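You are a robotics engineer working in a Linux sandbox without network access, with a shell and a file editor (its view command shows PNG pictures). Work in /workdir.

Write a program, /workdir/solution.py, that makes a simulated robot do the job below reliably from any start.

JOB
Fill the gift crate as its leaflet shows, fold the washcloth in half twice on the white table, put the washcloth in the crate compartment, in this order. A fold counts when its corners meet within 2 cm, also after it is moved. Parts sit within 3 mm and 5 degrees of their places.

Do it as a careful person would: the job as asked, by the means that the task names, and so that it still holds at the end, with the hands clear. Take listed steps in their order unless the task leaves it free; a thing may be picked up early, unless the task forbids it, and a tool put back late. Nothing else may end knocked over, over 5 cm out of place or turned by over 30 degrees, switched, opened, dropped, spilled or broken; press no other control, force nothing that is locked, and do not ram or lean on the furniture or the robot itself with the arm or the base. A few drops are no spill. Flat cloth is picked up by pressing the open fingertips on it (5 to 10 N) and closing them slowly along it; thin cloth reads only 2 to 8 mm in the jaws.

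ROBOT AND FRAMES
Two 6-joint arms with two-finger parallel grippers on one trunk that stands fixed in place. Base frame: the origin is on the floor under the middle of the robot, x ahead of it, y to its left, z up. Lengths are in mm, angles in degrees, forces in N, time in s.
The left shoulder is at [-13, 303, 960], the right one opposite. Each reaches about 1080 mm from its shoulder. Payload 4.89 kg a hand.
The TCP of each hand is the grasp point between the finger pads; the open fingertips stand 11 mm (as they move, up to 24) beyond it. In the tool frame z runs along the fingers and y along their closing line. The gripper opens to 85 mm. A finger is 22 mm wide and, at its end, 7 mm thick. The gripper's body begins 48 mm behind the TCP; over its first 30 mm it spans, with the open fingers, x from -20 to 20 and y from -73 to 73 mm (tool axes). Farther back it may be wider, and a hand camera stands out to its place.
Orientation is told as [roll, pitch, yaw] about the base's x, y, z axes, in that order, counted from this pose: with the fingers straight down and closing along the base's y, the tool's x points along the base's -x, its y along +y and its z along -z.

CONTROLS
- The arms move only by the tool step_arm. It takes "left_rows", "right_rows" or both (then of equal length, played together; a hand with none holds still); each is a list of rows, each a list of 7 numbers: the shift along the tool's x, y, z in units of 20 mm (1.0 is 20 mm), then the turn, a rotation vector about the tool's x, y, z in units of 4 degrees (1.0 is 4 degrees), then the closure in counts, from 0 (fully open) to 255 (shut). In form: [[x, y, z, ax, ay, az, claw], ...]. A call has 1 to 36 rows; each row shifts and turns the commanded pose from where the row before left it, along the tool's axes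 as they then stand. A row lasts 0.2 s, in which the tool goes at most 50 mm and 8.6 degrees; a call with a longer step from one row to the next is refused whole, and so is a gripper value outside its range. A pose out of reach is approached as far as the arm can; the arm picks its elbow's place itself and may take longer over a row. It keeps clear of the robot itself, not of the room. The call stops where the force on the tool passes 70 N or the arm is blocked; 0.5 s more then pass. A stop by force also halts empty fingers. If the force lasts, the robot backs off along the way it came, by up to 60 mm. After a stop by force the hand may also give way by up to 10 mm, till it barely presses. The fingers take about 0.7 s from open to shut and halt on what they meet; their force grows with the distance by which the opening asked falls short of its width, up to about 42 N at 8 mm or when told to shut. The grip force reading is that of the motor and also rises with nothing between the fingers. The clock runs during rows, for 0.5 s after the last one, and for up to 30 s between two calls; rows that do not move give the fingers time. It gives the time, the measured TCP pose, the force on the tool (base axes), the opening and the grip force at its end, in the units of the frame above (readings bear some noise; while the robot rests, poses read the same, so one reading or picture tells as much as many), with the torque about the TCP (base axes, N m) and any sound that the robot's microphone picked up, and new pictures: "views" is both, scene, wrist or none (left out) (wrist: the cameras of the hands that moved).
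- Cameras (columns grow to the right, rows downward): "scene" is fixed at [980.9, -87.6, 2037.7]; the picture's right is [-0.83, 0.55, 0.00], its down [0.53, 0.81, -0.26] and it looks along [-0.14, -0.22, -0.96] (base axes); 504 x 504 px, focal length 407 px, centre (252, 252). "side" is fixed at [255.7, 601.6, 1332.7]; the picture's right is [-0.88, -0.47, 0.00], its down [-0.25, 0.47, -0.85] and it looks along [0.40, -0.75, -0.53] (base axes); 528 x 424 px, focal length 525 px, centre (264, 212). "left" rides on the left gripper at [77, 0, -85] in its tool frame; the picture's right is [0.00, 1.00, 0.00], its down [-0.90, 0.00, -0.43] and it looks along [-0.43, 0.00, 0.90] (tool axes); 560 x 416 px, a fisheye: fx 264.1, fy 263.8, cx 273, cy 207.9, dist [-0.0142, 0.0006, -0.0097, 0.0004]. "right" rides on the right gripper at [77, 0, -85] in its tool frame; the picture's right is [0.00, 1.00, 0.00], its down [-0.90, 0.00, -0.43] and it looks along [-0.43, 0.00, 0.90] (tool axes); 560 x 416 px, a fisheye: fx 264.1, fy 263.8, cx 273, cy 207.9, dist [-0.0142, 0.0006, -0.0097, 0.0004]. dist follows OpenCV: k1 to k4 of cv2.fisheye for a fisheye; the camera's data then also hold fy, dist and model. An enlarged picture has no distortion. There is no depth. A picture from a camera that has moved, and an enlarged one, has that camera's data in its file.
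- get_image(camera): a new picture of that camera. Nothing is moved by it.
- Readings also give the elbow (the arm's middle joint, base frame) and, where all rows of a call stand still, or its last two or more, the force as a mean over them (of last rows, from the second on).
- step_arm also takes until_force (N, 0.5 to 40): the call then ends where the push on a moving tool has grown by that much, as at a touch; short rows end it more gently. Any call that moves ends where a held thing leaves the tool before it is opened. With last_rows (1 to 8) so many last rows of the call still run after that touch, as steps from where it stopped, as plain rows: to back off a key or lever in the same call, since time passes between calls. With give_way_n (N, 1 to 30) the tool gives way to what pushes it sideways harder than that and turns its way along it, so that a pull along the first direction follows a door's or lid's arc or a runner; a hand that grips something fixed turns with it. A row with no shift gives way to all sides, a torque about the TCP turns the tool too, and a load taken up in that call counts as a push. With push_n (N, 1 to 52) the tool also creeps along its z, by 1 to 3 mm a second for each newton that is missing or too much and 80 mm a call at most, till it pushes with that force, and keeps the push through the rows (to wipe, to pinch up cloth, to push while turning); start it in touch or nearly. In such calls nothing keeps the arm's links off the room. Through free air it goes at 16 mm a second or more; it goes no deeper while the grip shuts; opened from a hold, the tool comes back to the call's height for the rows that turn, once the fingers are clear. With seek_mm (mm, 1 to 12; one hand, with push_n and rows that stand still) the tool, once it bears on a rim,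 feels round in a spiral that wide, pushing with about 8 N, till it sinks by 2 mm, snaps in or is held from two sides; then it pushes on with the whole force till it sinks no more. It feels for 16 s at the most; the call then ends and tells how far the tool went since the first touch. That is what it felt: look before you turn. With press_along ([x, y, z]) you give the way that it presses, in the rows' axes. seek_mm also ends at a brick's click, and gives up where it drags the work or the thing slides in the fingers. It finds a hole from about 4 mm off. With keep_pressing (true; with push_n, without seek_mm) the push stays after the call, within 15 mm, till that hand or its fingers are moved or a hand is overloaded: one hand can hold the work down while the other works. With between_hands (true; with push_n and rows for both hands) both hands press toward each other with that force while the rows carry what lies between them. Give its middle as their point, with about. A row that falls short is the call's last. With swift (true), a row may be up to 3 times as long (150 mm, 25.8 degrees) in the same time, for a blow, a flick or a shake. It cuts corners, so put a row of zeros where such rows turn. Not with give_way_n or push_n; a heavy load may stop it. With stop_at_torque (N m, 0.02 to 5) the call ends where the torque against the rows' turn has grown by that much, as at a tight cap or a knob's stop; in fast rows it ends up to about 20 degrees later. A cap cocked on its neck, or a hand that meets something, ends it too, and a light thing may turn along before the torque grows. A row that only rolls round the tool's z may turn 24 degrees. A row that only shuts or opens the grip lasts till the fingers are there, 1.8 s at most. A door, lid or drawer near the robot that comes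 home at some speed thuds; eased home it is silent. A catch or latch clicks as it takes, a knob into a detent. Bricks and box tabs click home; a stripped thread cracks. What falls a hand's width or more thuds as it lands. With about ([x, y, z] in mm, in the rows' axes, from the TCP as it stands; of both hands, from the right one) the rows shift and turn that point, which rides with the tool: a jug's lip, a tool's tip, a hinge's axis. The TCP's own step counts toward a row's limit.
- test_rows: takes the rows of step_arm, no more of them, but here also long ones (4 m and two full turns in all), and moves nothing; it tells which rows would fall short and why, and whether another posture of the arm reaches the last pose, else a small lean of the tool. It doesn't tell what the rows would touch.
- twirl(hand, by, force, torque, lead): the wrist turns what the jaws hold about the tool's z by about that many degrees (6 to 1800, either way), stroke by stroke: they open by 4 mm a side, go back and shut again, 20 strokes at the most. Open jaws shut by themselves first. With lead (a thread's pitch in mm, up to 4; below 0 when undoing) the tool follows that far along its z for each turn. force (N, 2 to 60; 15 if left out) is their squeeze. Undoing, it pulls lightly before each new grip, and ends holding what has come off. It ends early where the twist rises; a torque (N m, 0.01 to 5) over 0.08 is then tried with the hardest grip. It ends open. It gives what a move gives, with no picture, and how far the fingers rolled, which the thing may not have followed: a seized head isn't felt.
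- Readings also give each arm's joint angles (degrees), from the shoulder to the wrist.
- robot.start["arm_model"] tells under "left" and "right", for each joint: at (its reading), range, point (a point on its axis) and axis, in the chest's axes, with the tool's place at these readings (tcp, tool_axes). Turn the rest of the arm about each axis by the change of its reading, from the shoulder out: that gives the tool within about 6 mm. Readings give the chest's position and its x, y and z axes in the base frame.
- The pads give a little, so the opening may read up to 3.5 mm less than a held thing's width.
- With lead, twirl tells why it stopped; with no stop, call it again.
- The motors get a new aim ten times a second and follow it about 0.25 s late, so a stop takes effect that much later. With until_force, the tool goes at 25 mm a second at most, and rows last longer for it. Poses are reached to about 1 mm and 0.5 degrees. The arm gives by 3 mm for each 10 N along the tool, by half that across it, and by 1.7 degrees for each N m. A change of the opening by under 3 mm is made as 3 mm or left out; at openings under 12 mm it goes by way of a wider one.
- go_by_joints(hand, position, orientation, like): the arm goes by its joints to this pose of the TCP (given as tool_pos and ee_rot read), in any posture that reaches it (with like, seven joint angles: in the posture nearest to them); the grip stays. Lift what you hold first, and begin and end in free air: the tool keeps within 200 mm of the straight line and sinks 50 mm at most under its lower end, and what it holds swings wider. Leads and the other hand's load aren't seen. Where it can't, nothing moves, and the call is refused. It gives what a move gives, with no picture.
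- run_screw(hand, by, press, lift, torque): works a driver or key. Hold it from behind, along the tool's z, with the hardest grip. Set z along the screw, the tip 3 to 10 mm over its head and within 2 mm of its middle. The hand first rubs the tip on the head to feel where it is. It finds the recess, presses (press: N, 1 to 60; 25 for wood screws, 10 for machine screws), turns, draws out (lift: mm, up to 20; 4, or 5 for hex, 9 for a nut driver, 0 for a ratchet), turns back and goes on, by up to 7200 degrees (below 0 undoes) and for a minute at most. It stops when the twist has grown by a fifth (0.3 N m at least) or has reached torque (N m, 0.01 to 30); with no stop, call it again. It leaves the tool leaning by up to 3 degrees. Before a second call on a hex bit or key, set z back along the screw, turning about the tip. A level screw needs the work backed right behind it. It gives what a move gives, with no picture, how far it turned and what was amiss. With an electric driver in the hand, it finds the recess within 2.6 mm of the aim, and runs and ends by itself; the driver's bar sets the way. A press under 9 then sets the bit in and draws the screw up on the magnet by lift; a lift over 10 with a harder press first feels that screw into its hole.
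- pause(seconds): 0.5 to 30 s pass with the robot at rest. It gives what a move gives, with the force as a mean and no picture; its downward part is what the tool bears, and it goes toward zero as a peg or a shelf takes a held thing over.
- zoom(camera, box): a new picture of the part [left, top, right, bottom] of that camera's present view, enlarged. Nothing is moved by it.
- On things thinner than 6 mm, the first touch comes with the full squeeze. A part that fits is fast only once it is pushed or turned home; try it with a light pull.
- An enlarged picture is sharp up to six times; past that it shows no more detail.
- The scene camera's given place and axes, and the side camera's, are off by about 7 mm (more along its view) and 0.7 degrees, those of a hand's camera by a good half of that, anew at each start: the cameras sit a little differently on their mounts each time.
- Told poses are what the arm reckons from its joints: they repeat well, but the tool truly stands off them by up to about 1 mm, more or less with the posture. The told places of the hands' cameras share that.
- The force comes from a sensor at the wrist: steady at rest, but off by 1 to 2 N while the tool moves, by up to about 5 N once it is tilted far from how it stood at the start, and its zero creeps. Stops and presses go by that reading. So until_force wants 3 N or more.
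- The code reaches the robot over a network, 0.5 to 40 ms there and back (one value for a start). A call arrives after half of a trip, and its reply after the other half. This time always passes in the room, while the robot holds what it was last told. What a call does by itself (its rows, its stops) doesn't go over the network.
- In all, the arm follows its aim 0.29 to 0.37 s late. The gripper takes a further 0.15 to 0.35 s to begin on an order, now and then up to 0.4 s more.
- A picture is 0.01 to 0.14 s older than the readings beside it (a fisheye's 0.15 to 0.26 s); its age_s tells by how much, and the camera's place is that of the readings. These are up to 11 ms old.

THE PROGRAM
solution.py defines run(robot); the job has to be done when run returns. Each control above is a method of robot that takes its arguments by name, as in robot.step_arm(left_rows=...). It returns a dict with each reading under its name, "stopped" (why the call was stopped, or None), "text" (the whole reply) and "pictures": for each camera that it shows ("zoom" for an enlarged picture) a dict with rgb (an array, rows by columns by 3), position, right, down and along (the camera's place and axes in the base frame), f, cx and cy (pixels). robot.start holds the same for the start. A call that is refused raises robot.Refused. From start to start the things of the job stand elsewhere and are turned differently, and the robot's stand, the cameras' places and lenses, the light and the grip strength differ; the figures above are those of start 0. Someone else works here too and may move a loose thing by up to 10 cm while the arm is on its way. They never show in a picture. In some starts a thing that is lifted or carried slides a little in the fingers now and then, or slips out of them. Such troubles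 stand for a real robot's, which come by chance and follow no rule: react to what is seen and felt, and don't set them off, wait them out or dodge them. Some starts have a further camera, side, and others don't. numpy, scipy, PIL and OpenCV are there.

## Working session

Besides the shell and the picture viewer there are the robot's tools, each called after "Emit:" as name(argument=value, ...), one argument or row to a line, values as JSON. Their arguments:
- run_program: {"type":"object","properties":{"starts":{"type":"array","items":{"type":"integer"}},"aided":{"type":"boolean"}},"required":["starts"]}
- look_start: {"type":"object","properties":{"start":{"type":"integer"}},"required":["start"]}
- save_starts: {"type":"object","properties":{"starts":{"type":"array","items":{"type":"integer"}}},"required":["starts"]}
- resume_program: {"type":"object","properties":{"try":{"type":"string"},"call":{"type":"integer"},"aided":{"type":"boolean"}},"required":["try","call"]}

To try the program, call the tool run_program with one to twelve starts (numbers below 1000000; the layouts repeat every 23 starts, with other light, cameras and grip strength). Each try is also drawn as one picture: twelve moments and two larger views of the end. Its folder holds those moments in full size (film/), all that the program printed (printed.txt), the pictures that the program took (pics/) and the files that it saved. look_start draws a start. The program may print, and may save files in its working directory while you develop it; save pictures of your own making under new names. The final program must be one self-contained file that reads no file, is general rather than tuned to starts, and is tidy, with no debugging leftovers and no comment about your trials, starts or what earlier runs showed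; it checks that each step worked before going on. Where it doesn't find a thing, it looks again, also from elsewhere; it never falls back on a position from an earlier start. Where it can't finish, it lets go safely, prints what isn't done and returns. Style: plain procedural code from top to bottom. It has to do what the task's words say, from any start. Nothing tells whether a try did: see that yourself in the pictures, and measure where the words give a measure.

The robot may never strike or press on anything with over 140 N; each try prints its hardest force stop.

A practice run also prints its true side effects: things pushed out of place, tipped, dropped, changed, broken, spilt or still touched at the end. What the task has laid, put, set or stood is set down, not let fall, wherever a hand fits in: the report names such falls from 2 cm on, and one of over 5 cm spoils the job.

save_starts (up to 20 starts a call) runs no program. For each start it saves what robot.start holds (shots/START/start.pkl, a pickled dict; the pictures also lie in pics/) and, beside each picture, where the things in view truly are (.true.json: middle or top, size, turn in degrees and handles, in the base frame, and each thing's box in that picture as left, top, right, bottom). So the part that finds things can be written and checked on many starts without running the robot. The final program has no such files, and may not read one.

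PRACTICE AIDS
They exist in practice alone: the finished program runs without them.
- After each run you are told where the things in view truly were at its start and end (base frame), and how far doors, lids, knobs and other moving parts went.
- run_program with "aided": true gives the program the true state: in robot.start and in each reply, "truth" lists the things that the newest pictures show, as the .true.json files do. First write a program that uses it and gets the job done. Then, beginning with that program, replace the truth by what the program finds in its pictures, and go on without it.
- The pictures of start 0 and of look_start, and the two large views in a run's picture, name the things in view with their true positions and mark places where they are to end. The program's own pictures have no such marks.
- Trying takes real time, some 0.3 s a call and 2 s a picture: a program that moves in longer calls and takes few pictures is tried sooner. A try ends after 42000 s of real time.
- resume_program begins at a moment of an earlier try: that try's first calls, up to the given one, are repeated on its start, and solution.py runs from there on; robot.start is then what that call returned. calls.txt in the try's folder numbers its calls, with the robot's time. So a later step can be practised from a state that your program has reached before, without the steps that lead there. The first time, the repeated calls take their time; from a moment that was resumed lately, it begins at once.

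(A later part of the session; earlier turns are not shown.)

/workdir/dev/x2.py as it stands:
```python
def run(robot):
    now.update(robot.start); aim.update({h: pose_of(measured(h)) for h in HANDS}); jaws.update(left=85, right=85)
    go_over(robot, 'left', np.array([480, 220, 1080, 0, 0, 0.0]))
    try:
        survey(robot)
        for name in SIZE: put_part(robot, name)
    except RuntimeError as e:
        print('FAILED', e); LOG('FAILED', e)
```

View /tmp/c.png

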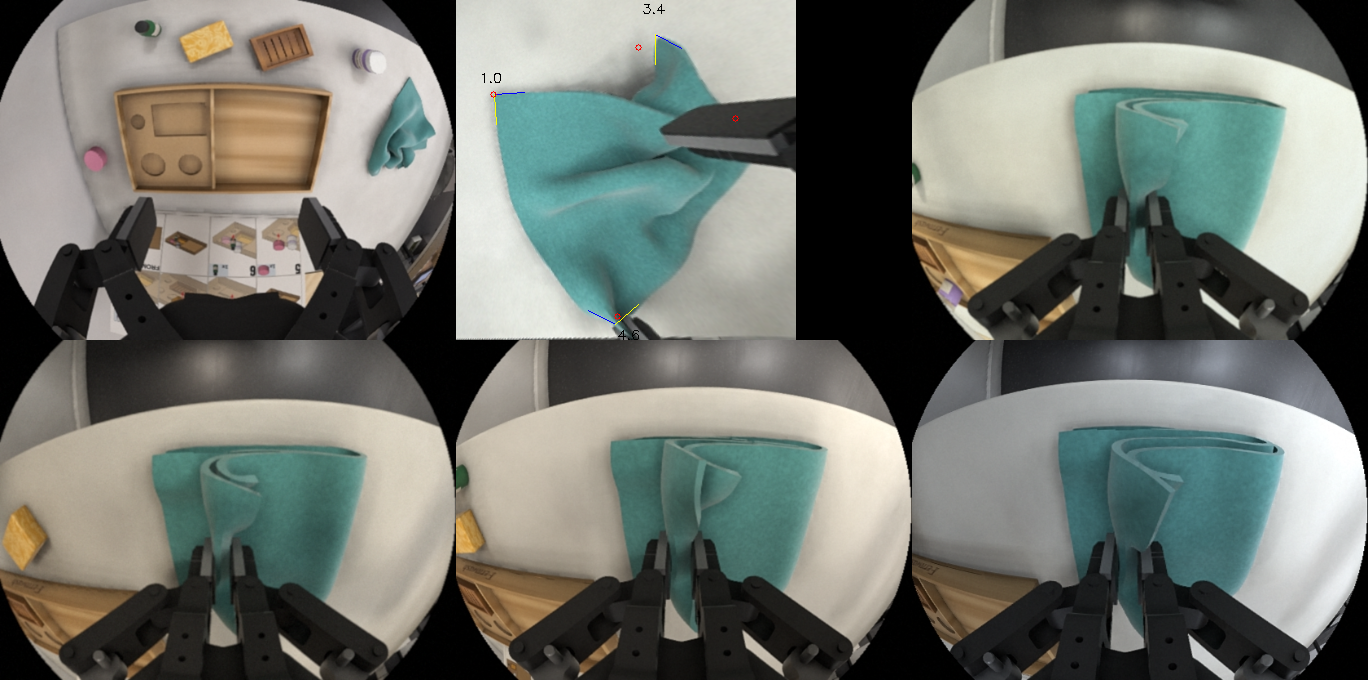

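```bash
cd /workdir/dev; ls -la . p; cat mk.sh; wc -l p/*.py x4.py x2.py
```

```text
.:
total 108
drwxr-xr-x 3 agent agent  4096 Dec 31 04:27 .
drwxr-xr-x 8 agent agent  4096 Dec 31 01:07 ..
-rw-r--r-- 1 agent agent  1105 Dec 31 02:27 bench.py
-rw-r--r-- 1 agent agent   626 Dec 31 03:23 drops.py
-rw-r--r-- 1 agent agent  1001 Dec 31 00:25 e1.py
-rw-r--r-- 1 agent agent   395 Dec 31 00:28 e2.py
-rw-r--r-- 1 agent agent  1312 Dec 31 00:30 e3.py
-rw-r--r-- 1 agent agent  2592 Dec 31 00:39 e4.py
-rw-r--r-- 1 agent agent  5616 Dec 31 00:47 e5.py
-rw-r--r-- 1 agent agent  3064 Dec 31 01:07 e6.py
-rw-r--r-- 1 agent agent   377 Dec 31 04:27 ed.py
-rw-r--r-- 1 agent agent  6023 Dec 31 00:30 lib0.py
-rw-r--r-- 1 agent agent 11169 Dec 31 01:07 lib1.py
-rwxr-xr-x 1 agent agent   141 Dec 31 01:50 mk.sh
-rwxr-xr-x 1 agent agent   747 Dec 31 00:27 mont.py
-rw-r--r-- 1 agent agent  3304 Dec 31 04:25 off.py
drwxr-xr-x 2 agent agent  4096 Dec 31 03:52 p
-rwxr-xr-x 1 agent agent   203 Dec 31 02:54 sh.sh
-rw-r--r-- 1 agent agent  1428 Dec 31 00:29 vis.py
-rw-r--r-- 1 agent agent  2353 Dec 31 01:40 x1.py
-rw-r--r-- 1 agent agent   350 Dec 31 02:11 x2.py
-rw-r--r-- 1 agent agent  1524 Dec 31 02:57 x3.py
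-rw-r--r-- 1 agent agent  2691 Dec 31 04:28 x4.py

p:
total 84
drwxr-xr-x 2 agent agent  4096 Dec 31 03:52 .
drwxr-xr-x 3 agent agent  4096 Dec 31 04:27 ..
-rw-r--r-- 1 agent agent  2537 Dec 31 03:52 a_head.py
-rw-r--r-- 1 agent agent  3126 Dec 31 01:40 b_geom.py
-rw-r--r-- 1 agent agent  2882 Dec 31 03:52 c_move.py
-rw-r--r-- 1 agent agent  8177 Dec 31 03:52 d_see.py
-rw-r--r-- 1 agent agent  2186 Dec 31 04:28 dbg.py
-rw-r--r-- 1 agent agent   471 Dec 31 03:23 dbg2.py
-rw-r--r-- 1 agent agent 11578 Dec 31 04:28 e_fit.py
-rw-r--r-- 1 agent agent  3911 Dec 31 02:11 f_plan.py
-rw-r--r-- 1 agent agent 10402 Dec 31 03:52 g_parts.py
-rw-r--r-- 1 agent agent  4423 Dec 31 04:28 h_clothsee.py
-rw-r--r-- 1 agent agent  8452 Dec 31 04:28 i_cloth.py
#!/bin/bash
cd /workdir/dev; cat p/a_head.py p/dbg.py p/[b-y]_*.py p/dbg2.py $1 > ../solution.py; python3 -m py_compile ../solution.py; date
   44 p/a_head.py
   85 p/b_geom.py
   69 p/c_move.py
  172 p/d_see.py
   40 p/dbg.py
   11 p/dbg2.py
  217 p/e_fit.py
   76 p/f_plan.py
  218 p/g_parts.py
   76 p/h_clothsee.py
  166 p/i_cloth.py
   41 x4.py
    8 x2.py
 1223 total
```

```bash
cd /workdir/dev; cat p/a_head.py p/b_geom.py p/c_move.py
```

```text
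"""Fills the gift crate, folds the washcloth twice and lays it into the crate's compartment.

A hand's pose is [x, y, z, yaw, roll, tilt]: the TCP, the heading across the closing line, and the leans about that
heading and about the closing line. A thing's pose is a 4 x 4 matrix with its origin in the middle of its foot.
"""
import cv2
import numpy as np
from scipy.ndimage import gaussian_filter1d, maximum_filter1d
from scipy.spatial.transform import Rotation

HANDS = ('left', 'right')
SIDE = {'left': 1, 'right': -1}
UP = np.array([0.0, 0.0, 1.0])
RISE = np.array([0.0, 0.0, 1.0, 0.0, 0.0, 0.0])
DOWN = np.diag([-1.0, 1.0, -1.0])
TABLE = 740.0       # height of the white table
WALL = 322.0        # the room's wall runs this far to the right of the crate's middle
CLOTH = 280.0       # side of the washcloth
STRETCH = 785.0     # longest span from shoulder to wrist that is planned with

# The parts in the leaflet's order: size, height at which each is gripped, and its seat in the crate's axes.
SIZE = {'dish': (90, 56, 20), 'soap': (72, 45, 25), 'jar': (42, 42, 56), 'tablet': (48, 48, 24), 'vial': (26, 26, 64)}
GRIP_AT = {'dish': 15, 'soap': 17, 'jar': 38, 'tablet': 17, 'vial': 37}
SEAT = {'dish': (-40, -74, 12), 'jar': (46, -60, 12), 'tablet': (46, -132, 12), 'vial': (-40, -148, 12)}
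DRUMS = {'jar': ((0, 44, 21), (44, 55.4, 20.7)), 'tablet': ((0, 23.4, 23.8),), 'vial': ((0, 44, 13), (52, 64, 9))}

# The crate's walls, divider, insert and floor: x from, to, y from, to, and height.
CRATE = ((-100, -94, -180, 180, 34), (94, 100, -180, 180, 34), (-100, 100, -180, -174, 34), (-100, 100, 174, 180, 34),
         (-94, 94, -20, -15, 26), (-94, 94, -174, -20, 20), (-94, 94, -15, 174, 6))

# Colours against the white of the table: hue from, to, and least strength.
COLOUR = {'dish': (-62, -25, 0.22), 'soap': (-88, -65, 0.3), 'jar': (50, 95, 0.11), 'tablet': (10, 42, 0.22),
          'vial': (-168, -125, 0.16), 'crate': (-69, -46, 0.15), 'cloth': (160, 195, 0.22)}

aim = {}            # pose that each hand was last sent to
jaws = {}           # commanded opening of each hand
now = {}            # newest readings
mount = {}          # how each camera sits off its told pose
white = {}          # what white looks like to each camera
wood = {}           # how red the crate's wood looks to each camera
table = {}          # where the table's front edge and the wall beside it run
world = {}          # pose of each thing as last seen
seated = {}         # pose, in the crate's axes, of each part that sits in its seat


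# ---------------------------------------------------------------- geometry

def unit(v):
    return v / np.maximum(np.linalg.norm(v, axis=-1, keepdims=True), 1e-9)


def heading(v):
    return np.degrees(np.arctan2(v[1], v[0]))


def toward(angle):
    return np.array([np.cos(np.radians(angle)), np.sin(np.radians(angle)), 0.0])


def wrapped(angle, period=360):
    return (angle + period / 2) % period - period / 2


def placed(position, turn=(0, 0, 0)):
    """The 4 x 4 matrix of a position and a rotation vector in degrees."""
    matrix = np.eye(4)
    matrix[:3, :3] = Rotation.from_rotvec(turn, degrees=True).as_matrix()
    matrix[:3, 3] = position
    return matrix


def carried(matrix, points):
    return np.asarray(points, float) @ matrix[:3, :3].T + matrix[:3, 3]


def frame(pose):
    matrix = placed(pose[:3])
    matrix[:3, :3] = Rotation.from_euler('ZXY', [pose[3], pose[4], -pose[5]], degrees=True).as_matrix() @ DOWN
    return matrix


def pose_of(matrix):
    yaw, roll, pitch = Rotation.from_matrix(matrix[:3, :3] @ DOWN).as_euler('ZXY', degrees=True)
    return np.array([*matrix[:3, 3], yaw, roll, -pitch])


def tip_length(width):
    return np.interp(width, [0, 20, 40, 60, 85], [24, 23.6, 22, 18.5, 11])


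def tip_pose(point, yaw, roll=0, tilt=0, width=0):
    """The pose that has the middle between the fingertips at the point."""
    pose = np.array([*point, yaw, roll, tilt], float)
    pose[:3] -= tip_length(width) * frame(pose)[:3, 2]
    return pose


def hand_points(width):
    """Points on the skin of the fingers, the gripper's body and its camera, in tool axes."""
    tip = tip_length(width)
    fingers = [(x * half, side * (width / 2 + y * thick), tip - back)
               for back, half, thick in ((0, 11, 7), (9, 11, 8), (18, 11, 10), (28, 13, 15), (38, 14, 22), (50, 20, 32))
               for x in (-1, 0, 1) for y in (0, 1) for side in (-1, 1)]
    body = [(x * deep, y * wide, z) for z, deep, wide in ((-48, 20, 66), (-78, 38, 66), (-120, 42, 42))
            for x in (-1, 0, 1) for y in (-1, -0.5, 0, 0.5, 1)]
    camera = [(x, y, z) for x in (55, 100) for y in (-24, 0, 24) for z in (-72, -115)]
    return np.array(fingers + body + camera)


OPEN_HAND = hand_points(70)


def arm_layout(hand, pose):
    """For a pose: the span from shoulder to wrist, the last joint's angle, and the gap between arm and wall."""
    tool = frame(pose)
    shoulder = np.array([60.0, 420.0 * SIDE[hand], 960.0])
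    wrist = tool[:3, 3] - 242 * tool[:3, 2]
    swing = heading(wrist - shoulder) + SIDE[hand] * np.degrees(np.arcsin(134 / np.hypot(*(wrist - shoulder)[:2])))
    across = toward(swing + 90)
    forearm = wrist - 100 * unit(np.cross(tool[:3, 2], across)) + SIDE[hand] * 134 * across
    rightmost = min(forearm[1] - 70, wrist[1] - 62, carried(tool, OPEN_HAND)[:, 1].min())
    gap = rightmost - world['crate'][1, 3] + WALL if 'crate' in world else np.inf
    return np.linalg.norm(forearm - shoulder), swing - pose[3], gap


def reachable(hand, pose):
    span, last_joint, gap = arm_layout(hand, pose)
    return span < STRETCH and abs(last_joint) < 160 and gap > 0


# ---------------------------------------------------------------- motion

def measured(hand):
    turn = Rotation.from_euler('xyz', now[hand + '_ee_rot'], degrees=True).as_matrix() @ DOWN
    matrix = placed(now[hand + '_tool_pos'])
    matrix[:3, :3] = turn
    return matrix


def here(hand):
    pose = pose_of(measured(hand))
    pose[3] = aim[hand][3] + wrapped(pose[3] - aim[hand][3])
    return pose


def downward(hand):
    return [float(value) for value in -measured(hand)[2, :3]]


def closure(width):
    return float(np.clip((85 - width) * 3, 0, 255))


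def rows_through(hand, poses):
    rows, before = [], measured(hand)
    for pose in poses:
        step = np.linalg.inv(before) @ frame(pose)
        turn = Rotation.from_matrix(step[:3, :3]).as_rotvec(degrees=True)
        rows.append([*map(float, step[:3, 3] / 20), *map(float, turn / 4), closure(jaws[hand])])
        before = frame(pose)
    return rows


def off_wall(hand, pose):
    pose = np.array(pose, float)
    for _ in range(3):
        pose[1] += max(0, -arm_layout(hand, pose)[2])
    return pose


def move(robot, *legs, step=40, width=None, **options):
    """Moves the hands through legs of the form {hand: pose}. Tells whether they got there without a stop."""
    hands = list(legs[0])
    ways = {hand: [here(hand)] for hand in hands}
    for leg in legs:
        begin = {hand: ways[hand][-1] for hand in hands}
        change = np.array([leg[hand] - begin[hand] for hand in hands])
        count = max(np.linalg.norm(change[:, :3], axis=1).max() / step, np.linalg.norm(change[:, 3:], axis=1).max() / 7)
        count = max(1, int(np.ceil(count)))
        for hand, total in zip(hands, change):
            ways[hand] += [off_wall(hand, begin[hand] + total * (i + 1) / count) for i in range(count)]
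    if width is not None:
        jaws.update({hand: width for hand in hands})
    for first in range(1, len(ways[hands[0]]), 36):
        chunk = {hand: ways[hand][first:first + 36] for hand in hands}
        now.update(robot.step_arm(**{hand + '_rows': rows_through(hand, chunk[hand]) for hand in hands}, **options))
        aim.update({hand: chunk[hand][-1] for hand in hands})
        astray = any(np.linalg.norm(here(hand)[:3] - aim[hand][:3]) > 20 for hand in hands)
        LOG('move', [(h[0], aim[h].round(1).tolist(), (here(h) - aim[h]).round(1).tolist(), now[h + '_force'], now[h + '_moment'], now[h + '_grip_width']) for h in hands], (now['stopped'] or '')[:70], 'ASTRAY' * astray, NOISE())
        if now['stopped'] or astray:
            return False
    return True


def grip(robot, hands, width):
    jaws.update({hand: width for hand in hands})
    now.update(robot.step_arm(**{hand + '_rows': [[0, 0, 0, 0, 0, 0, closure(width)]] * 3 for hand in hands}))
    LOG('grip', width, [(now[h + '_grip_width'], now[h + '_grip_force'], now[h + '_force']) for h in hands], NOISE())
```

```bash
cd /workdir/dev; cat p/h_clothsee.py p/i_cloth.py x4.py
```

```text
# ---------------------------------------------------------------- seeing the cloth

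def outline_of(view, height):
    """The cloth's outline at that height over the table: counter-clockwise, with a point each millimetre."""
    grid, share = plan_view(view, 'cloth', world['crate'][:3, 3] + [-60, 300, 0], (300, 450), height, 1)
    mask = cv2.morphologyEx(np.uint8(cv2.GaussianBlur(share, (0, 0), 1) > 0.5), cv2.MORPH_OPEN, np.ones((5, 5)))
    contours = [each for each in cv2.findContours(mask, cv2.RETR_EXTERNAL, cv2.CHAIN_APPROX_NONE)[0] if cv2.contourArea(each) > 2000]
    if not contours:
        return None
    points = grid[0, 0, :2] + max(contours, key=cv2.contourArea)[::-1, 0]
    points = gaussian_filter1d(points, 1.5, axis=0, mode='wrap')
    length = np.cumsum(np.linalg.norm(points - np.roll(points, 1, axis=0), axis=1))
    along = np.arange(0, length[-1])
    return np.column_stack([*(np.interp(along, length, each, period=length[-1]) for each in points.T), 0 * along + TABLE + height])


def straight(points):
    """The line through a run of points: its middle, its direction, and how far the points stray from it."""
    middle = points.mean(0)
    way = np.linalg.svd(points - middle, full_matrices=False)[2][0]
    return middle, way * np.sign(way @ (points[-1] - points[0])), np.std(np.cross(points - middle, way)[:, 2])


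def corners_of(view):
    """The corners of the cloth's outline, with the edges toward either hand and a merit for being square and flat."""
    outline = outline_of(view, 4)
    if outline is None:
        return []
    ahead, behind = (unit(np.roll(outline, shift, axis=0) - outline) for shift in (-14, 14))
    sharpness = np.where(np.cross(ahead, behind)[:, 2] > 0, (ahead * behind).sum(1), -1)
    corners = []
    for index in np.flatnonzero((sharpness > -0.6) & (sharpness == maximum_filter1d(sharpness, 25, mode='wrap'))):
        runs = [outline.take(index + sign * np.arange(5, 29), axis=0, mode='wrap') for sign in (1, -1)]
        (a, right, stray), (b, left, other_stray) = map(straight, runs)
        beside = np.vstack([runs[0] - 6 * left, runs[1] - 6 * right])
        if np.cross(right, left)[2] < 0.5 or not in_sight(view, beside).all():
            continue
        point = a + right * np.cross(b - a, left)[2] / np.cross(right, left)[2]
        inside = point + np.mgrid[6:42:2, 6:42:2].T @ np.array([right, left])
        shade = np.log(sample(view['tones'], project(view, inside))[..., 0])
        flaws = [abs(right @ left) * 2, stray + other_stray, np.linalg.norm(point - outline[index]) / 5, 25 * np.hypot(*np.gradient(shade)).mean()]
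        corners.append({'point': point, 'left': left, 'right': right, 'merit': -sum(flaws), 'outline': outline})
    return corners


def corner_near(view, point, span):
    """The best corner within span of a point, if there is a fair one."""
    near = [each for each in corners_of(view) if np.linalg.norm(each['point'] - point) < span and each['merit'] > -5]
    return max(near, key=lambda each: each['merit'] - np.linalg.norm(each['point'] - point) / 15, default=None)


def best_pair(rights, lefts):
    """The two corners, for the right and the left hand, that are most likely the ends of one edge."""
    def merit(pair):
        right, left = pair
        length = np.linalg.norm(left['point'] - right['point'])
        way = (left['point'] - right['point']) / length
        bulge = np.cross(way, left['outline'] - left['point'])[:, 2].max()
        return (right['merit'] + left['merit'] + 3 * (right['left'] - left['right']) @ way + 4 * way[1]
                - max(180 - length, length - CLOTH, 0) / 10 - bulge / 12)

    pairs = [(right, left) for right in rights for left in lefts if np.linalg.norm(right['point'] - left['point']) > 120]
    return max(pairs, key=merit, default=None)


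def oblong_of(view, height):
    """The rectangle round the cloth: its pose with x pointing away from the robot, its size, and how well it is filled."""
    outline = outline_of(view, height)
    if outline is None:
        return None, np.zeros(2), 0.0
    yaw = wrapped(cv2.minAreaRect(np.float32(outline[:, :2]))[2], 90)
    pose = placed([*outline[:, :2].mean(0), TABLE], (0, 0, yaw))
    local = carried(np.linalg.inv(pose), outline)[:, :2]
    low, high = local.min(0), local.max(0)
    return pose @ placed([*(low + high) / 2, 0]), high - low, cv2.contourArea(np.float32(local)) / np.prod(high - low)

# ---------------------------------------------------------------- handling the cloth

def work_place():
    """The point on the table's front edge behind which the cloth is folded."""
    return np.array([table['front'], world['crate'][1, 3] + 365, TABLE])


def in_reach(hand, point, yaw, roll=0, width=0, others=()):
    """The pose with the fingertips on the point that leans least and is in reach, there and at the other points."""
    for tilt in sorted(range(-40, 41, 5), key=abs):
        poses = [tip_pose(each, yaw, roll, tilt, width) for each in (point, *others)]
        if all(reachable(hand, pose + rise * RISE) for pose in poses for rise in (0, 90)):
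            return poses[0] + RISE * (11 * abs(np.sin(np.radians(tilt))) + (width / 2 + 7) * abs(np.sin(np.radians(roll))))
    return None


def tips(hand):
    return carried(measured(hand), UP * tip_length(0))


def has_cloth(*hands):
    return all(now[hand + '_grip_width'] > 1.5 for hand in hands)


def pinch(robot, hand, pose, width, force, drift=0):
    """Presses the open fingertips on the cloth, shuts them slowly, shifting by drift as they go, and lifts a little."""
    move(robot, {hand: pose + 30 * RISE}, step=30, width=width)
    idle = now[hand + '_force'][2]
    move(robot, {hand: pose + 3 * RISE}, step=14)
    slide = measured(hand)[:3, :3].T @ toward(pose[3] + 90) * drift / 8 / 20
    rows = [[0, 0, 0, 0, 0, 0, closure(width)]] * 3
    rows += [[*map(float, slide), 0, 0, 0, closure(each)] for each in np.linspace(width, 10, 9)[1:]]
    rows += [[0, 0, 0, 0, 0, 0, closure(0)]] * 4
    jaws[hand] = 0
    now.update(robot.step_arm(**{hand + '_rows': rows}, push_n=force + idle, press_along=downward(hand)))
    LOG('pinched', hand, tips(hand) - [0, 0, 740], 'tilt', pose[5], 'yaw %.0f' % pose[3], now[hand + '_grip_width'], now['stopped'] or '')
    move(robot, {hand: here(hand) + 20 * RISE}, step=10)
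    return has_cloth(hand)


def let_go(robot, hands, width, drift=0):
    """Opens the fingers slowly, shifting by drift as they go, and rises."""
    for share in np.arange(1, 4) / 3 if drift else ():
        move(robot, {hand: here(hand) + [*toward(aim[hand][3] + 90) * drift / 3, 0, 0, 0] for hand in hands}, step=4, width=10 + share * (width - 10))
    grip(robot, hands, width)
    risen = {hand: here(hand) + 25 * RISE for hand in hands}
    move(robot, risen, step=12)
    move(robot, {hand: pose + RISE * max(0, 865 - pose[2]) for hand, pose in risen.items()})


def park(robot, hand):
    go_over(robot, hand, np.array([480, work_place()[1] + 330 * SIDE[hand], 1000, -30 * SIDE[hand], 0, 0]), width=85)


def cloth_view(robot, target, distance):
    return look_at(robot, 'right', target, 0, distance)


def take_corner(robot, hand, corner):
    """Looks at a corner from close by and pinches it, with the outer finger beside the edge toward the other hand."""
    toward_other, away = ('left', 'right') if hand == 'right' else ('right', 'left')

    def grip_on(corner):
        yaw = wrapped(heading(corner[toward_other]) + 90 * SIDE[hand]) - 90 * SIDE[hand]
        return in_reach(hand, corner['point'] + 15 * toward(yaw) + 17 * toward(yaw + 90 * SIDE[hand]) + 2 * UP, yaw, 0, 44)

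    for _ in range(3):
        pose = grip_on(corner)
        if pose is None:
            return False
        go_over(robot, hand, pose + 75 * RISE, level=840, width=70)
        expected, corner = corner['point'], corner_near(look(robot, hand), corner['point'], 45)
        if corner is None:
            return False
        LOG('corner', hand, CERR(corner['point']), 'merit %.1f' % corner['merit'], 'moved %.0f' % np.linalg.norm(corner['point'] - expected))
        pose = grip_on(corner)
        if pose is not None and np.linalg.norm(corner['point'] - expected) < 20:
            return pinch(robot, hand, pose, 44, 7)
    return False


def take_edge(robot, view):
    """Takes two neighbouring corners, one in each hand. Slack between them is drawn out before the second is taken."""
    corners = corners_of(view)
    pair = best_pair(corners, corners)
    if pair is None or not take_corner(robot, 'right', pair[0]):
        return False
    way = pair[1]['point'] - pair[0]['point']
    slack = CLOTH - np.linalg.norm(way)
    if slack > 20:
        move(robot, {'right': tip_pose(tips('right') - unit(way) * slack, aim['right'][3], 0, 25)}, step=15)
        view = look_at(robot, 'left', pair[1]['point'] - 30 * unit(way), -60, 230)
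        pair = best_pair([{'point': tips('right') - 15 * unit(way), 'left': unit(way), 'merit': 0}], corners_of(view))
        CLOG('pulled')
    return pair is not None and take_corner(robot, 'left', pair[1]) and has_cloth('right')


def both_at(point, span, lean=0, turn=0):
    """Poses of both hands that hold an edge level across a point, leaning forward."""
    return {hand: tip_pose(point + span / 2 * toward(turn + 90 * SIDE[hand]), turn - 90 * SIDE[hand], SIDE[hand] * lean) for hand in HANDS}


def draw_flat(robot):
    """Hangs the cloth by the held edge and draws it over the table's front edge, so that it lies flat behind the hands."""
    front, span = work_place(), CLOTH - 33
    narrow = min(np.linalg.norm(tips('left') - tips('right')), span) - 10
    raised = {hand: here(hand) + [-20, 0, 60, 0, 0, 0] for hand in HANDS}
    if not move(robot, raised, both_at(front + [20, 0, 230], narrow), both_at(front + [-50, 0, 260], narrow), step=30):
        return None
    if not move(robot, both_at(front + [-50, 0, 260], span), step=5, until_force=5):
        span = np.linalg.norm(tips('left') - tips('right')) - 8
    LOG('span %.0f' % span, now['left_force'], now['right_force'])
    legs = [both_at(front + [x, 0, z], span, lean) for x, z, lean in V['way']]
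    return span if move(robot, *legs, step=25) and has_cloth(*HANDS) else None


def fold_back(robot, span):
    """Brings the held edge back over the cloth, onto the corners that lie near the table's front."""
    front = work_place()
    move(robot, both_at(front + [205, 0, 65], span, 25), both_at(front + [150, 0, 100], span, 10), step=20)
    corners = [corner_near(look(robot, hand), front + [35, SIDE[hand] * CLOTH / 2, 4], 60) for hand in HANDS]
    CLOG('top of arc')
    if None in corners:
        return False
    left, right = (each['point'] for each in corners)
    LOG('free corners', CERR(left), CERR(right), 'length %.0f' % np.linalg.norm(left - right))
    turn = heading(left - right) - 90
    end = (left + right) / 2 + V['back'] * toward(turn) - V['shear'] * toward(turn + 90) + V['z1'] * UP
    return move(robot, both_at(end + [30, 0, 38], span, 0, turn), both_at(end, span, V['lean1'], turn), step=15)


def fold_across(robot, hand, pose, size):
    """Folds the left end of the doubled cloth onto its right end."""
    yaw = heading(pose[:, 0])
    start, end = carried(pose, [[V['f2'] - size[0] / 2, size[1] / 2 - 21, 8], [V['f2'] - size[0] / 2 + V['fx'], V['short'] - size[1] / 2, 26]])
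    grasp = in_reach(hand, start, yaw, -10, 50)
    go_over(robot, hand, grasp + 60 * RISE, width=50)
    if not pinch(robot, hand, grasp, 50, 7, -20):
        return False
    length = np.linalg.norm(end - start)
    legs = [{hand: tip_pose(start + share * (end - start) + rise * length * UP, yaw, roll, grasp[5])}
            for share, rise, roll in ((0.3, 0.29, -5), (0.6, 0.40, 0), (0.85, 0.21, 0), (1, 0, 0))]
    done = move(robot, *legs, step=18)
    look(robot, hand); CLOG('held2')
    return done


def carry_in(robot, pose, size, goal):
    """Takes the folded cloth by its spine and lays it down at the goal."""
    width, roll, drift = V['sw'], V['sroll'], -V['sdrift'] * (V['sw'] - 10) / 2
    spine = [0, size[1] / 2 + 4 - width / 2, 8]
    grasp = in_reach('right', carried(pose, spine), heading(pose[:, 0]), roll, width)
    go_over(robot, 'right', grasp + 60 * RISE, width=width)
    if not pinch(robot, 'right', grasp, width, 8, drift):
        return False

    def over(place, back, rise, lean):
        return {'right': tip_pose(carried(place, [0, spine[1] + drift - back, rise]), heading(place[:, 0]), lean, grasp[5])}

    move(robot, over(pose, 25, 75, roll), over(pose, 60, 185, 0), over(goal, 70, 185, 0), step=20)
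    look(robot, 'right'); CLOG('hanging')
    move(robot, over(goal, 75, 135, -10), over(goal, 55, 95, roll), over(goal, 25, 45, roll), over(goal, 0, 18, roll), step=12)
    look(robot, 'right'); CLOG('laid')
    let_go(robot, ['right'], width - 10, -drift * 0.8)
    return True
K = START()
V = dict(way=((-50, 50, 0), (40, 40, 10), (262, 25, 33)), back=29, shear=(4, 0)[K % 4 == 3], f2=62, fx=3, short=(48, 43)[K % 4 == 3], z1=(12, 22)[K % 2], lean1=(-15, 0)[K % 3 == 0],
         **dict(zip(('sw', 'sroll', 'sdrift'), [(55, -15, 1), (55, -15, 0), (42, -18, 1), (70, -10, 1), (70, -10, 0), (55, 0, 1)][K // 2 % 6])))
def SIDEPIC(robot, P, rad):
    for cam in ('side', 'scene'):
        if cam in robot.start['pictures']:
            v = view_of(robot.start['pictures'][cam], cam); u = project(v, np.array(P)); h = rad * v['f'] / np.linalg.norm(P - eye(v)[:3, 3]); H, W = v['rgb'].shape[:2]
            try: now.update(robot.zoom(camera=cam, box=[int(max(0, u[0] - h)), int(max(0, u[1] - h)), int(min(W, u[0] + h)), int(min(H, u[1] + h))]))
            except robot.Refused: continue
            return
def run(robot):
    now.update(robot.start); aim.update({h: pose_of(measured(h)) for h in HANDS}); jaws.update(left=85, right=85)
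    LOG('V', V)
    go_over(robot, 'left', np.array([480, 220, 1080, 0, 0, 0.0]))
    survey(robot)
    for name in SIZE:
        if world[name][1, 3] > world['crate'][1, 3] + 90 and (name != 'soap' or 'dish' in seated): put_part(robot, name)
    go_over(robot, 'right', np.array([500, world['crate'][1, 3] - 100, 950, 0, 0, 0]))
    views = [look_at(robot, 'left', world['crate'][:3, 3] + [0, 100, 0], -45, 350)]
    calibrate('left', views); m0 = mount['left'].copy()
    q = calibrate('left', views * 2, 0.01)
    LOG('left calibrated', q, (np.linalg.inv(m0) @ mount['left'])[:3, 3])
    park(robot, 'left')
    front = work_place()
    target = front + [200, 100, 0]
    for attempt in range(3):
        view = cloth_view(robot, target, 340); target = front + [160, 0, 0]; CLOG('seen')
        span = take_edge(robot, view) and draw_flat(robot)
        done = span and fold_back(robot, span)
        let_go(robot, HANDS, 50); park(robot, 'left')
        if done: break
    else: return
    pose, size, fill = oblong_of(cloth_view(robot, front + [105, 0, 0], 260), 7); CLOG('FOLD1'); LOG('oblong', size, '%.2f' % fill, heading(pose[:, 0]))
    hand = 'right' if front[1] < 0 else 'left'
    if hand == 'left': park(robot, 'right')
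    fold_across(robot, hand, pose, size); let_go(robot, [hand], 40)
    if hand == 'left': park(robot, 'left')
    for test in range(3):
        pose, size, fill = oblong_of(cloth_view(robot, front + [105, -70, 0], 220), 12); CLOG('FOLD2'); LOG('oblong', size, '%.2f' % fill, heading(pose[:, 0]))
        carry_in(robot, pose, size, placed(front + [105, -60, 0]) if test < 2 else world['crate'] @ placed([0, 80, 6]))
    view = cloth_view(robot, carried(world['crate'], [0, 80, 20]), 240); CLOG('END')
```

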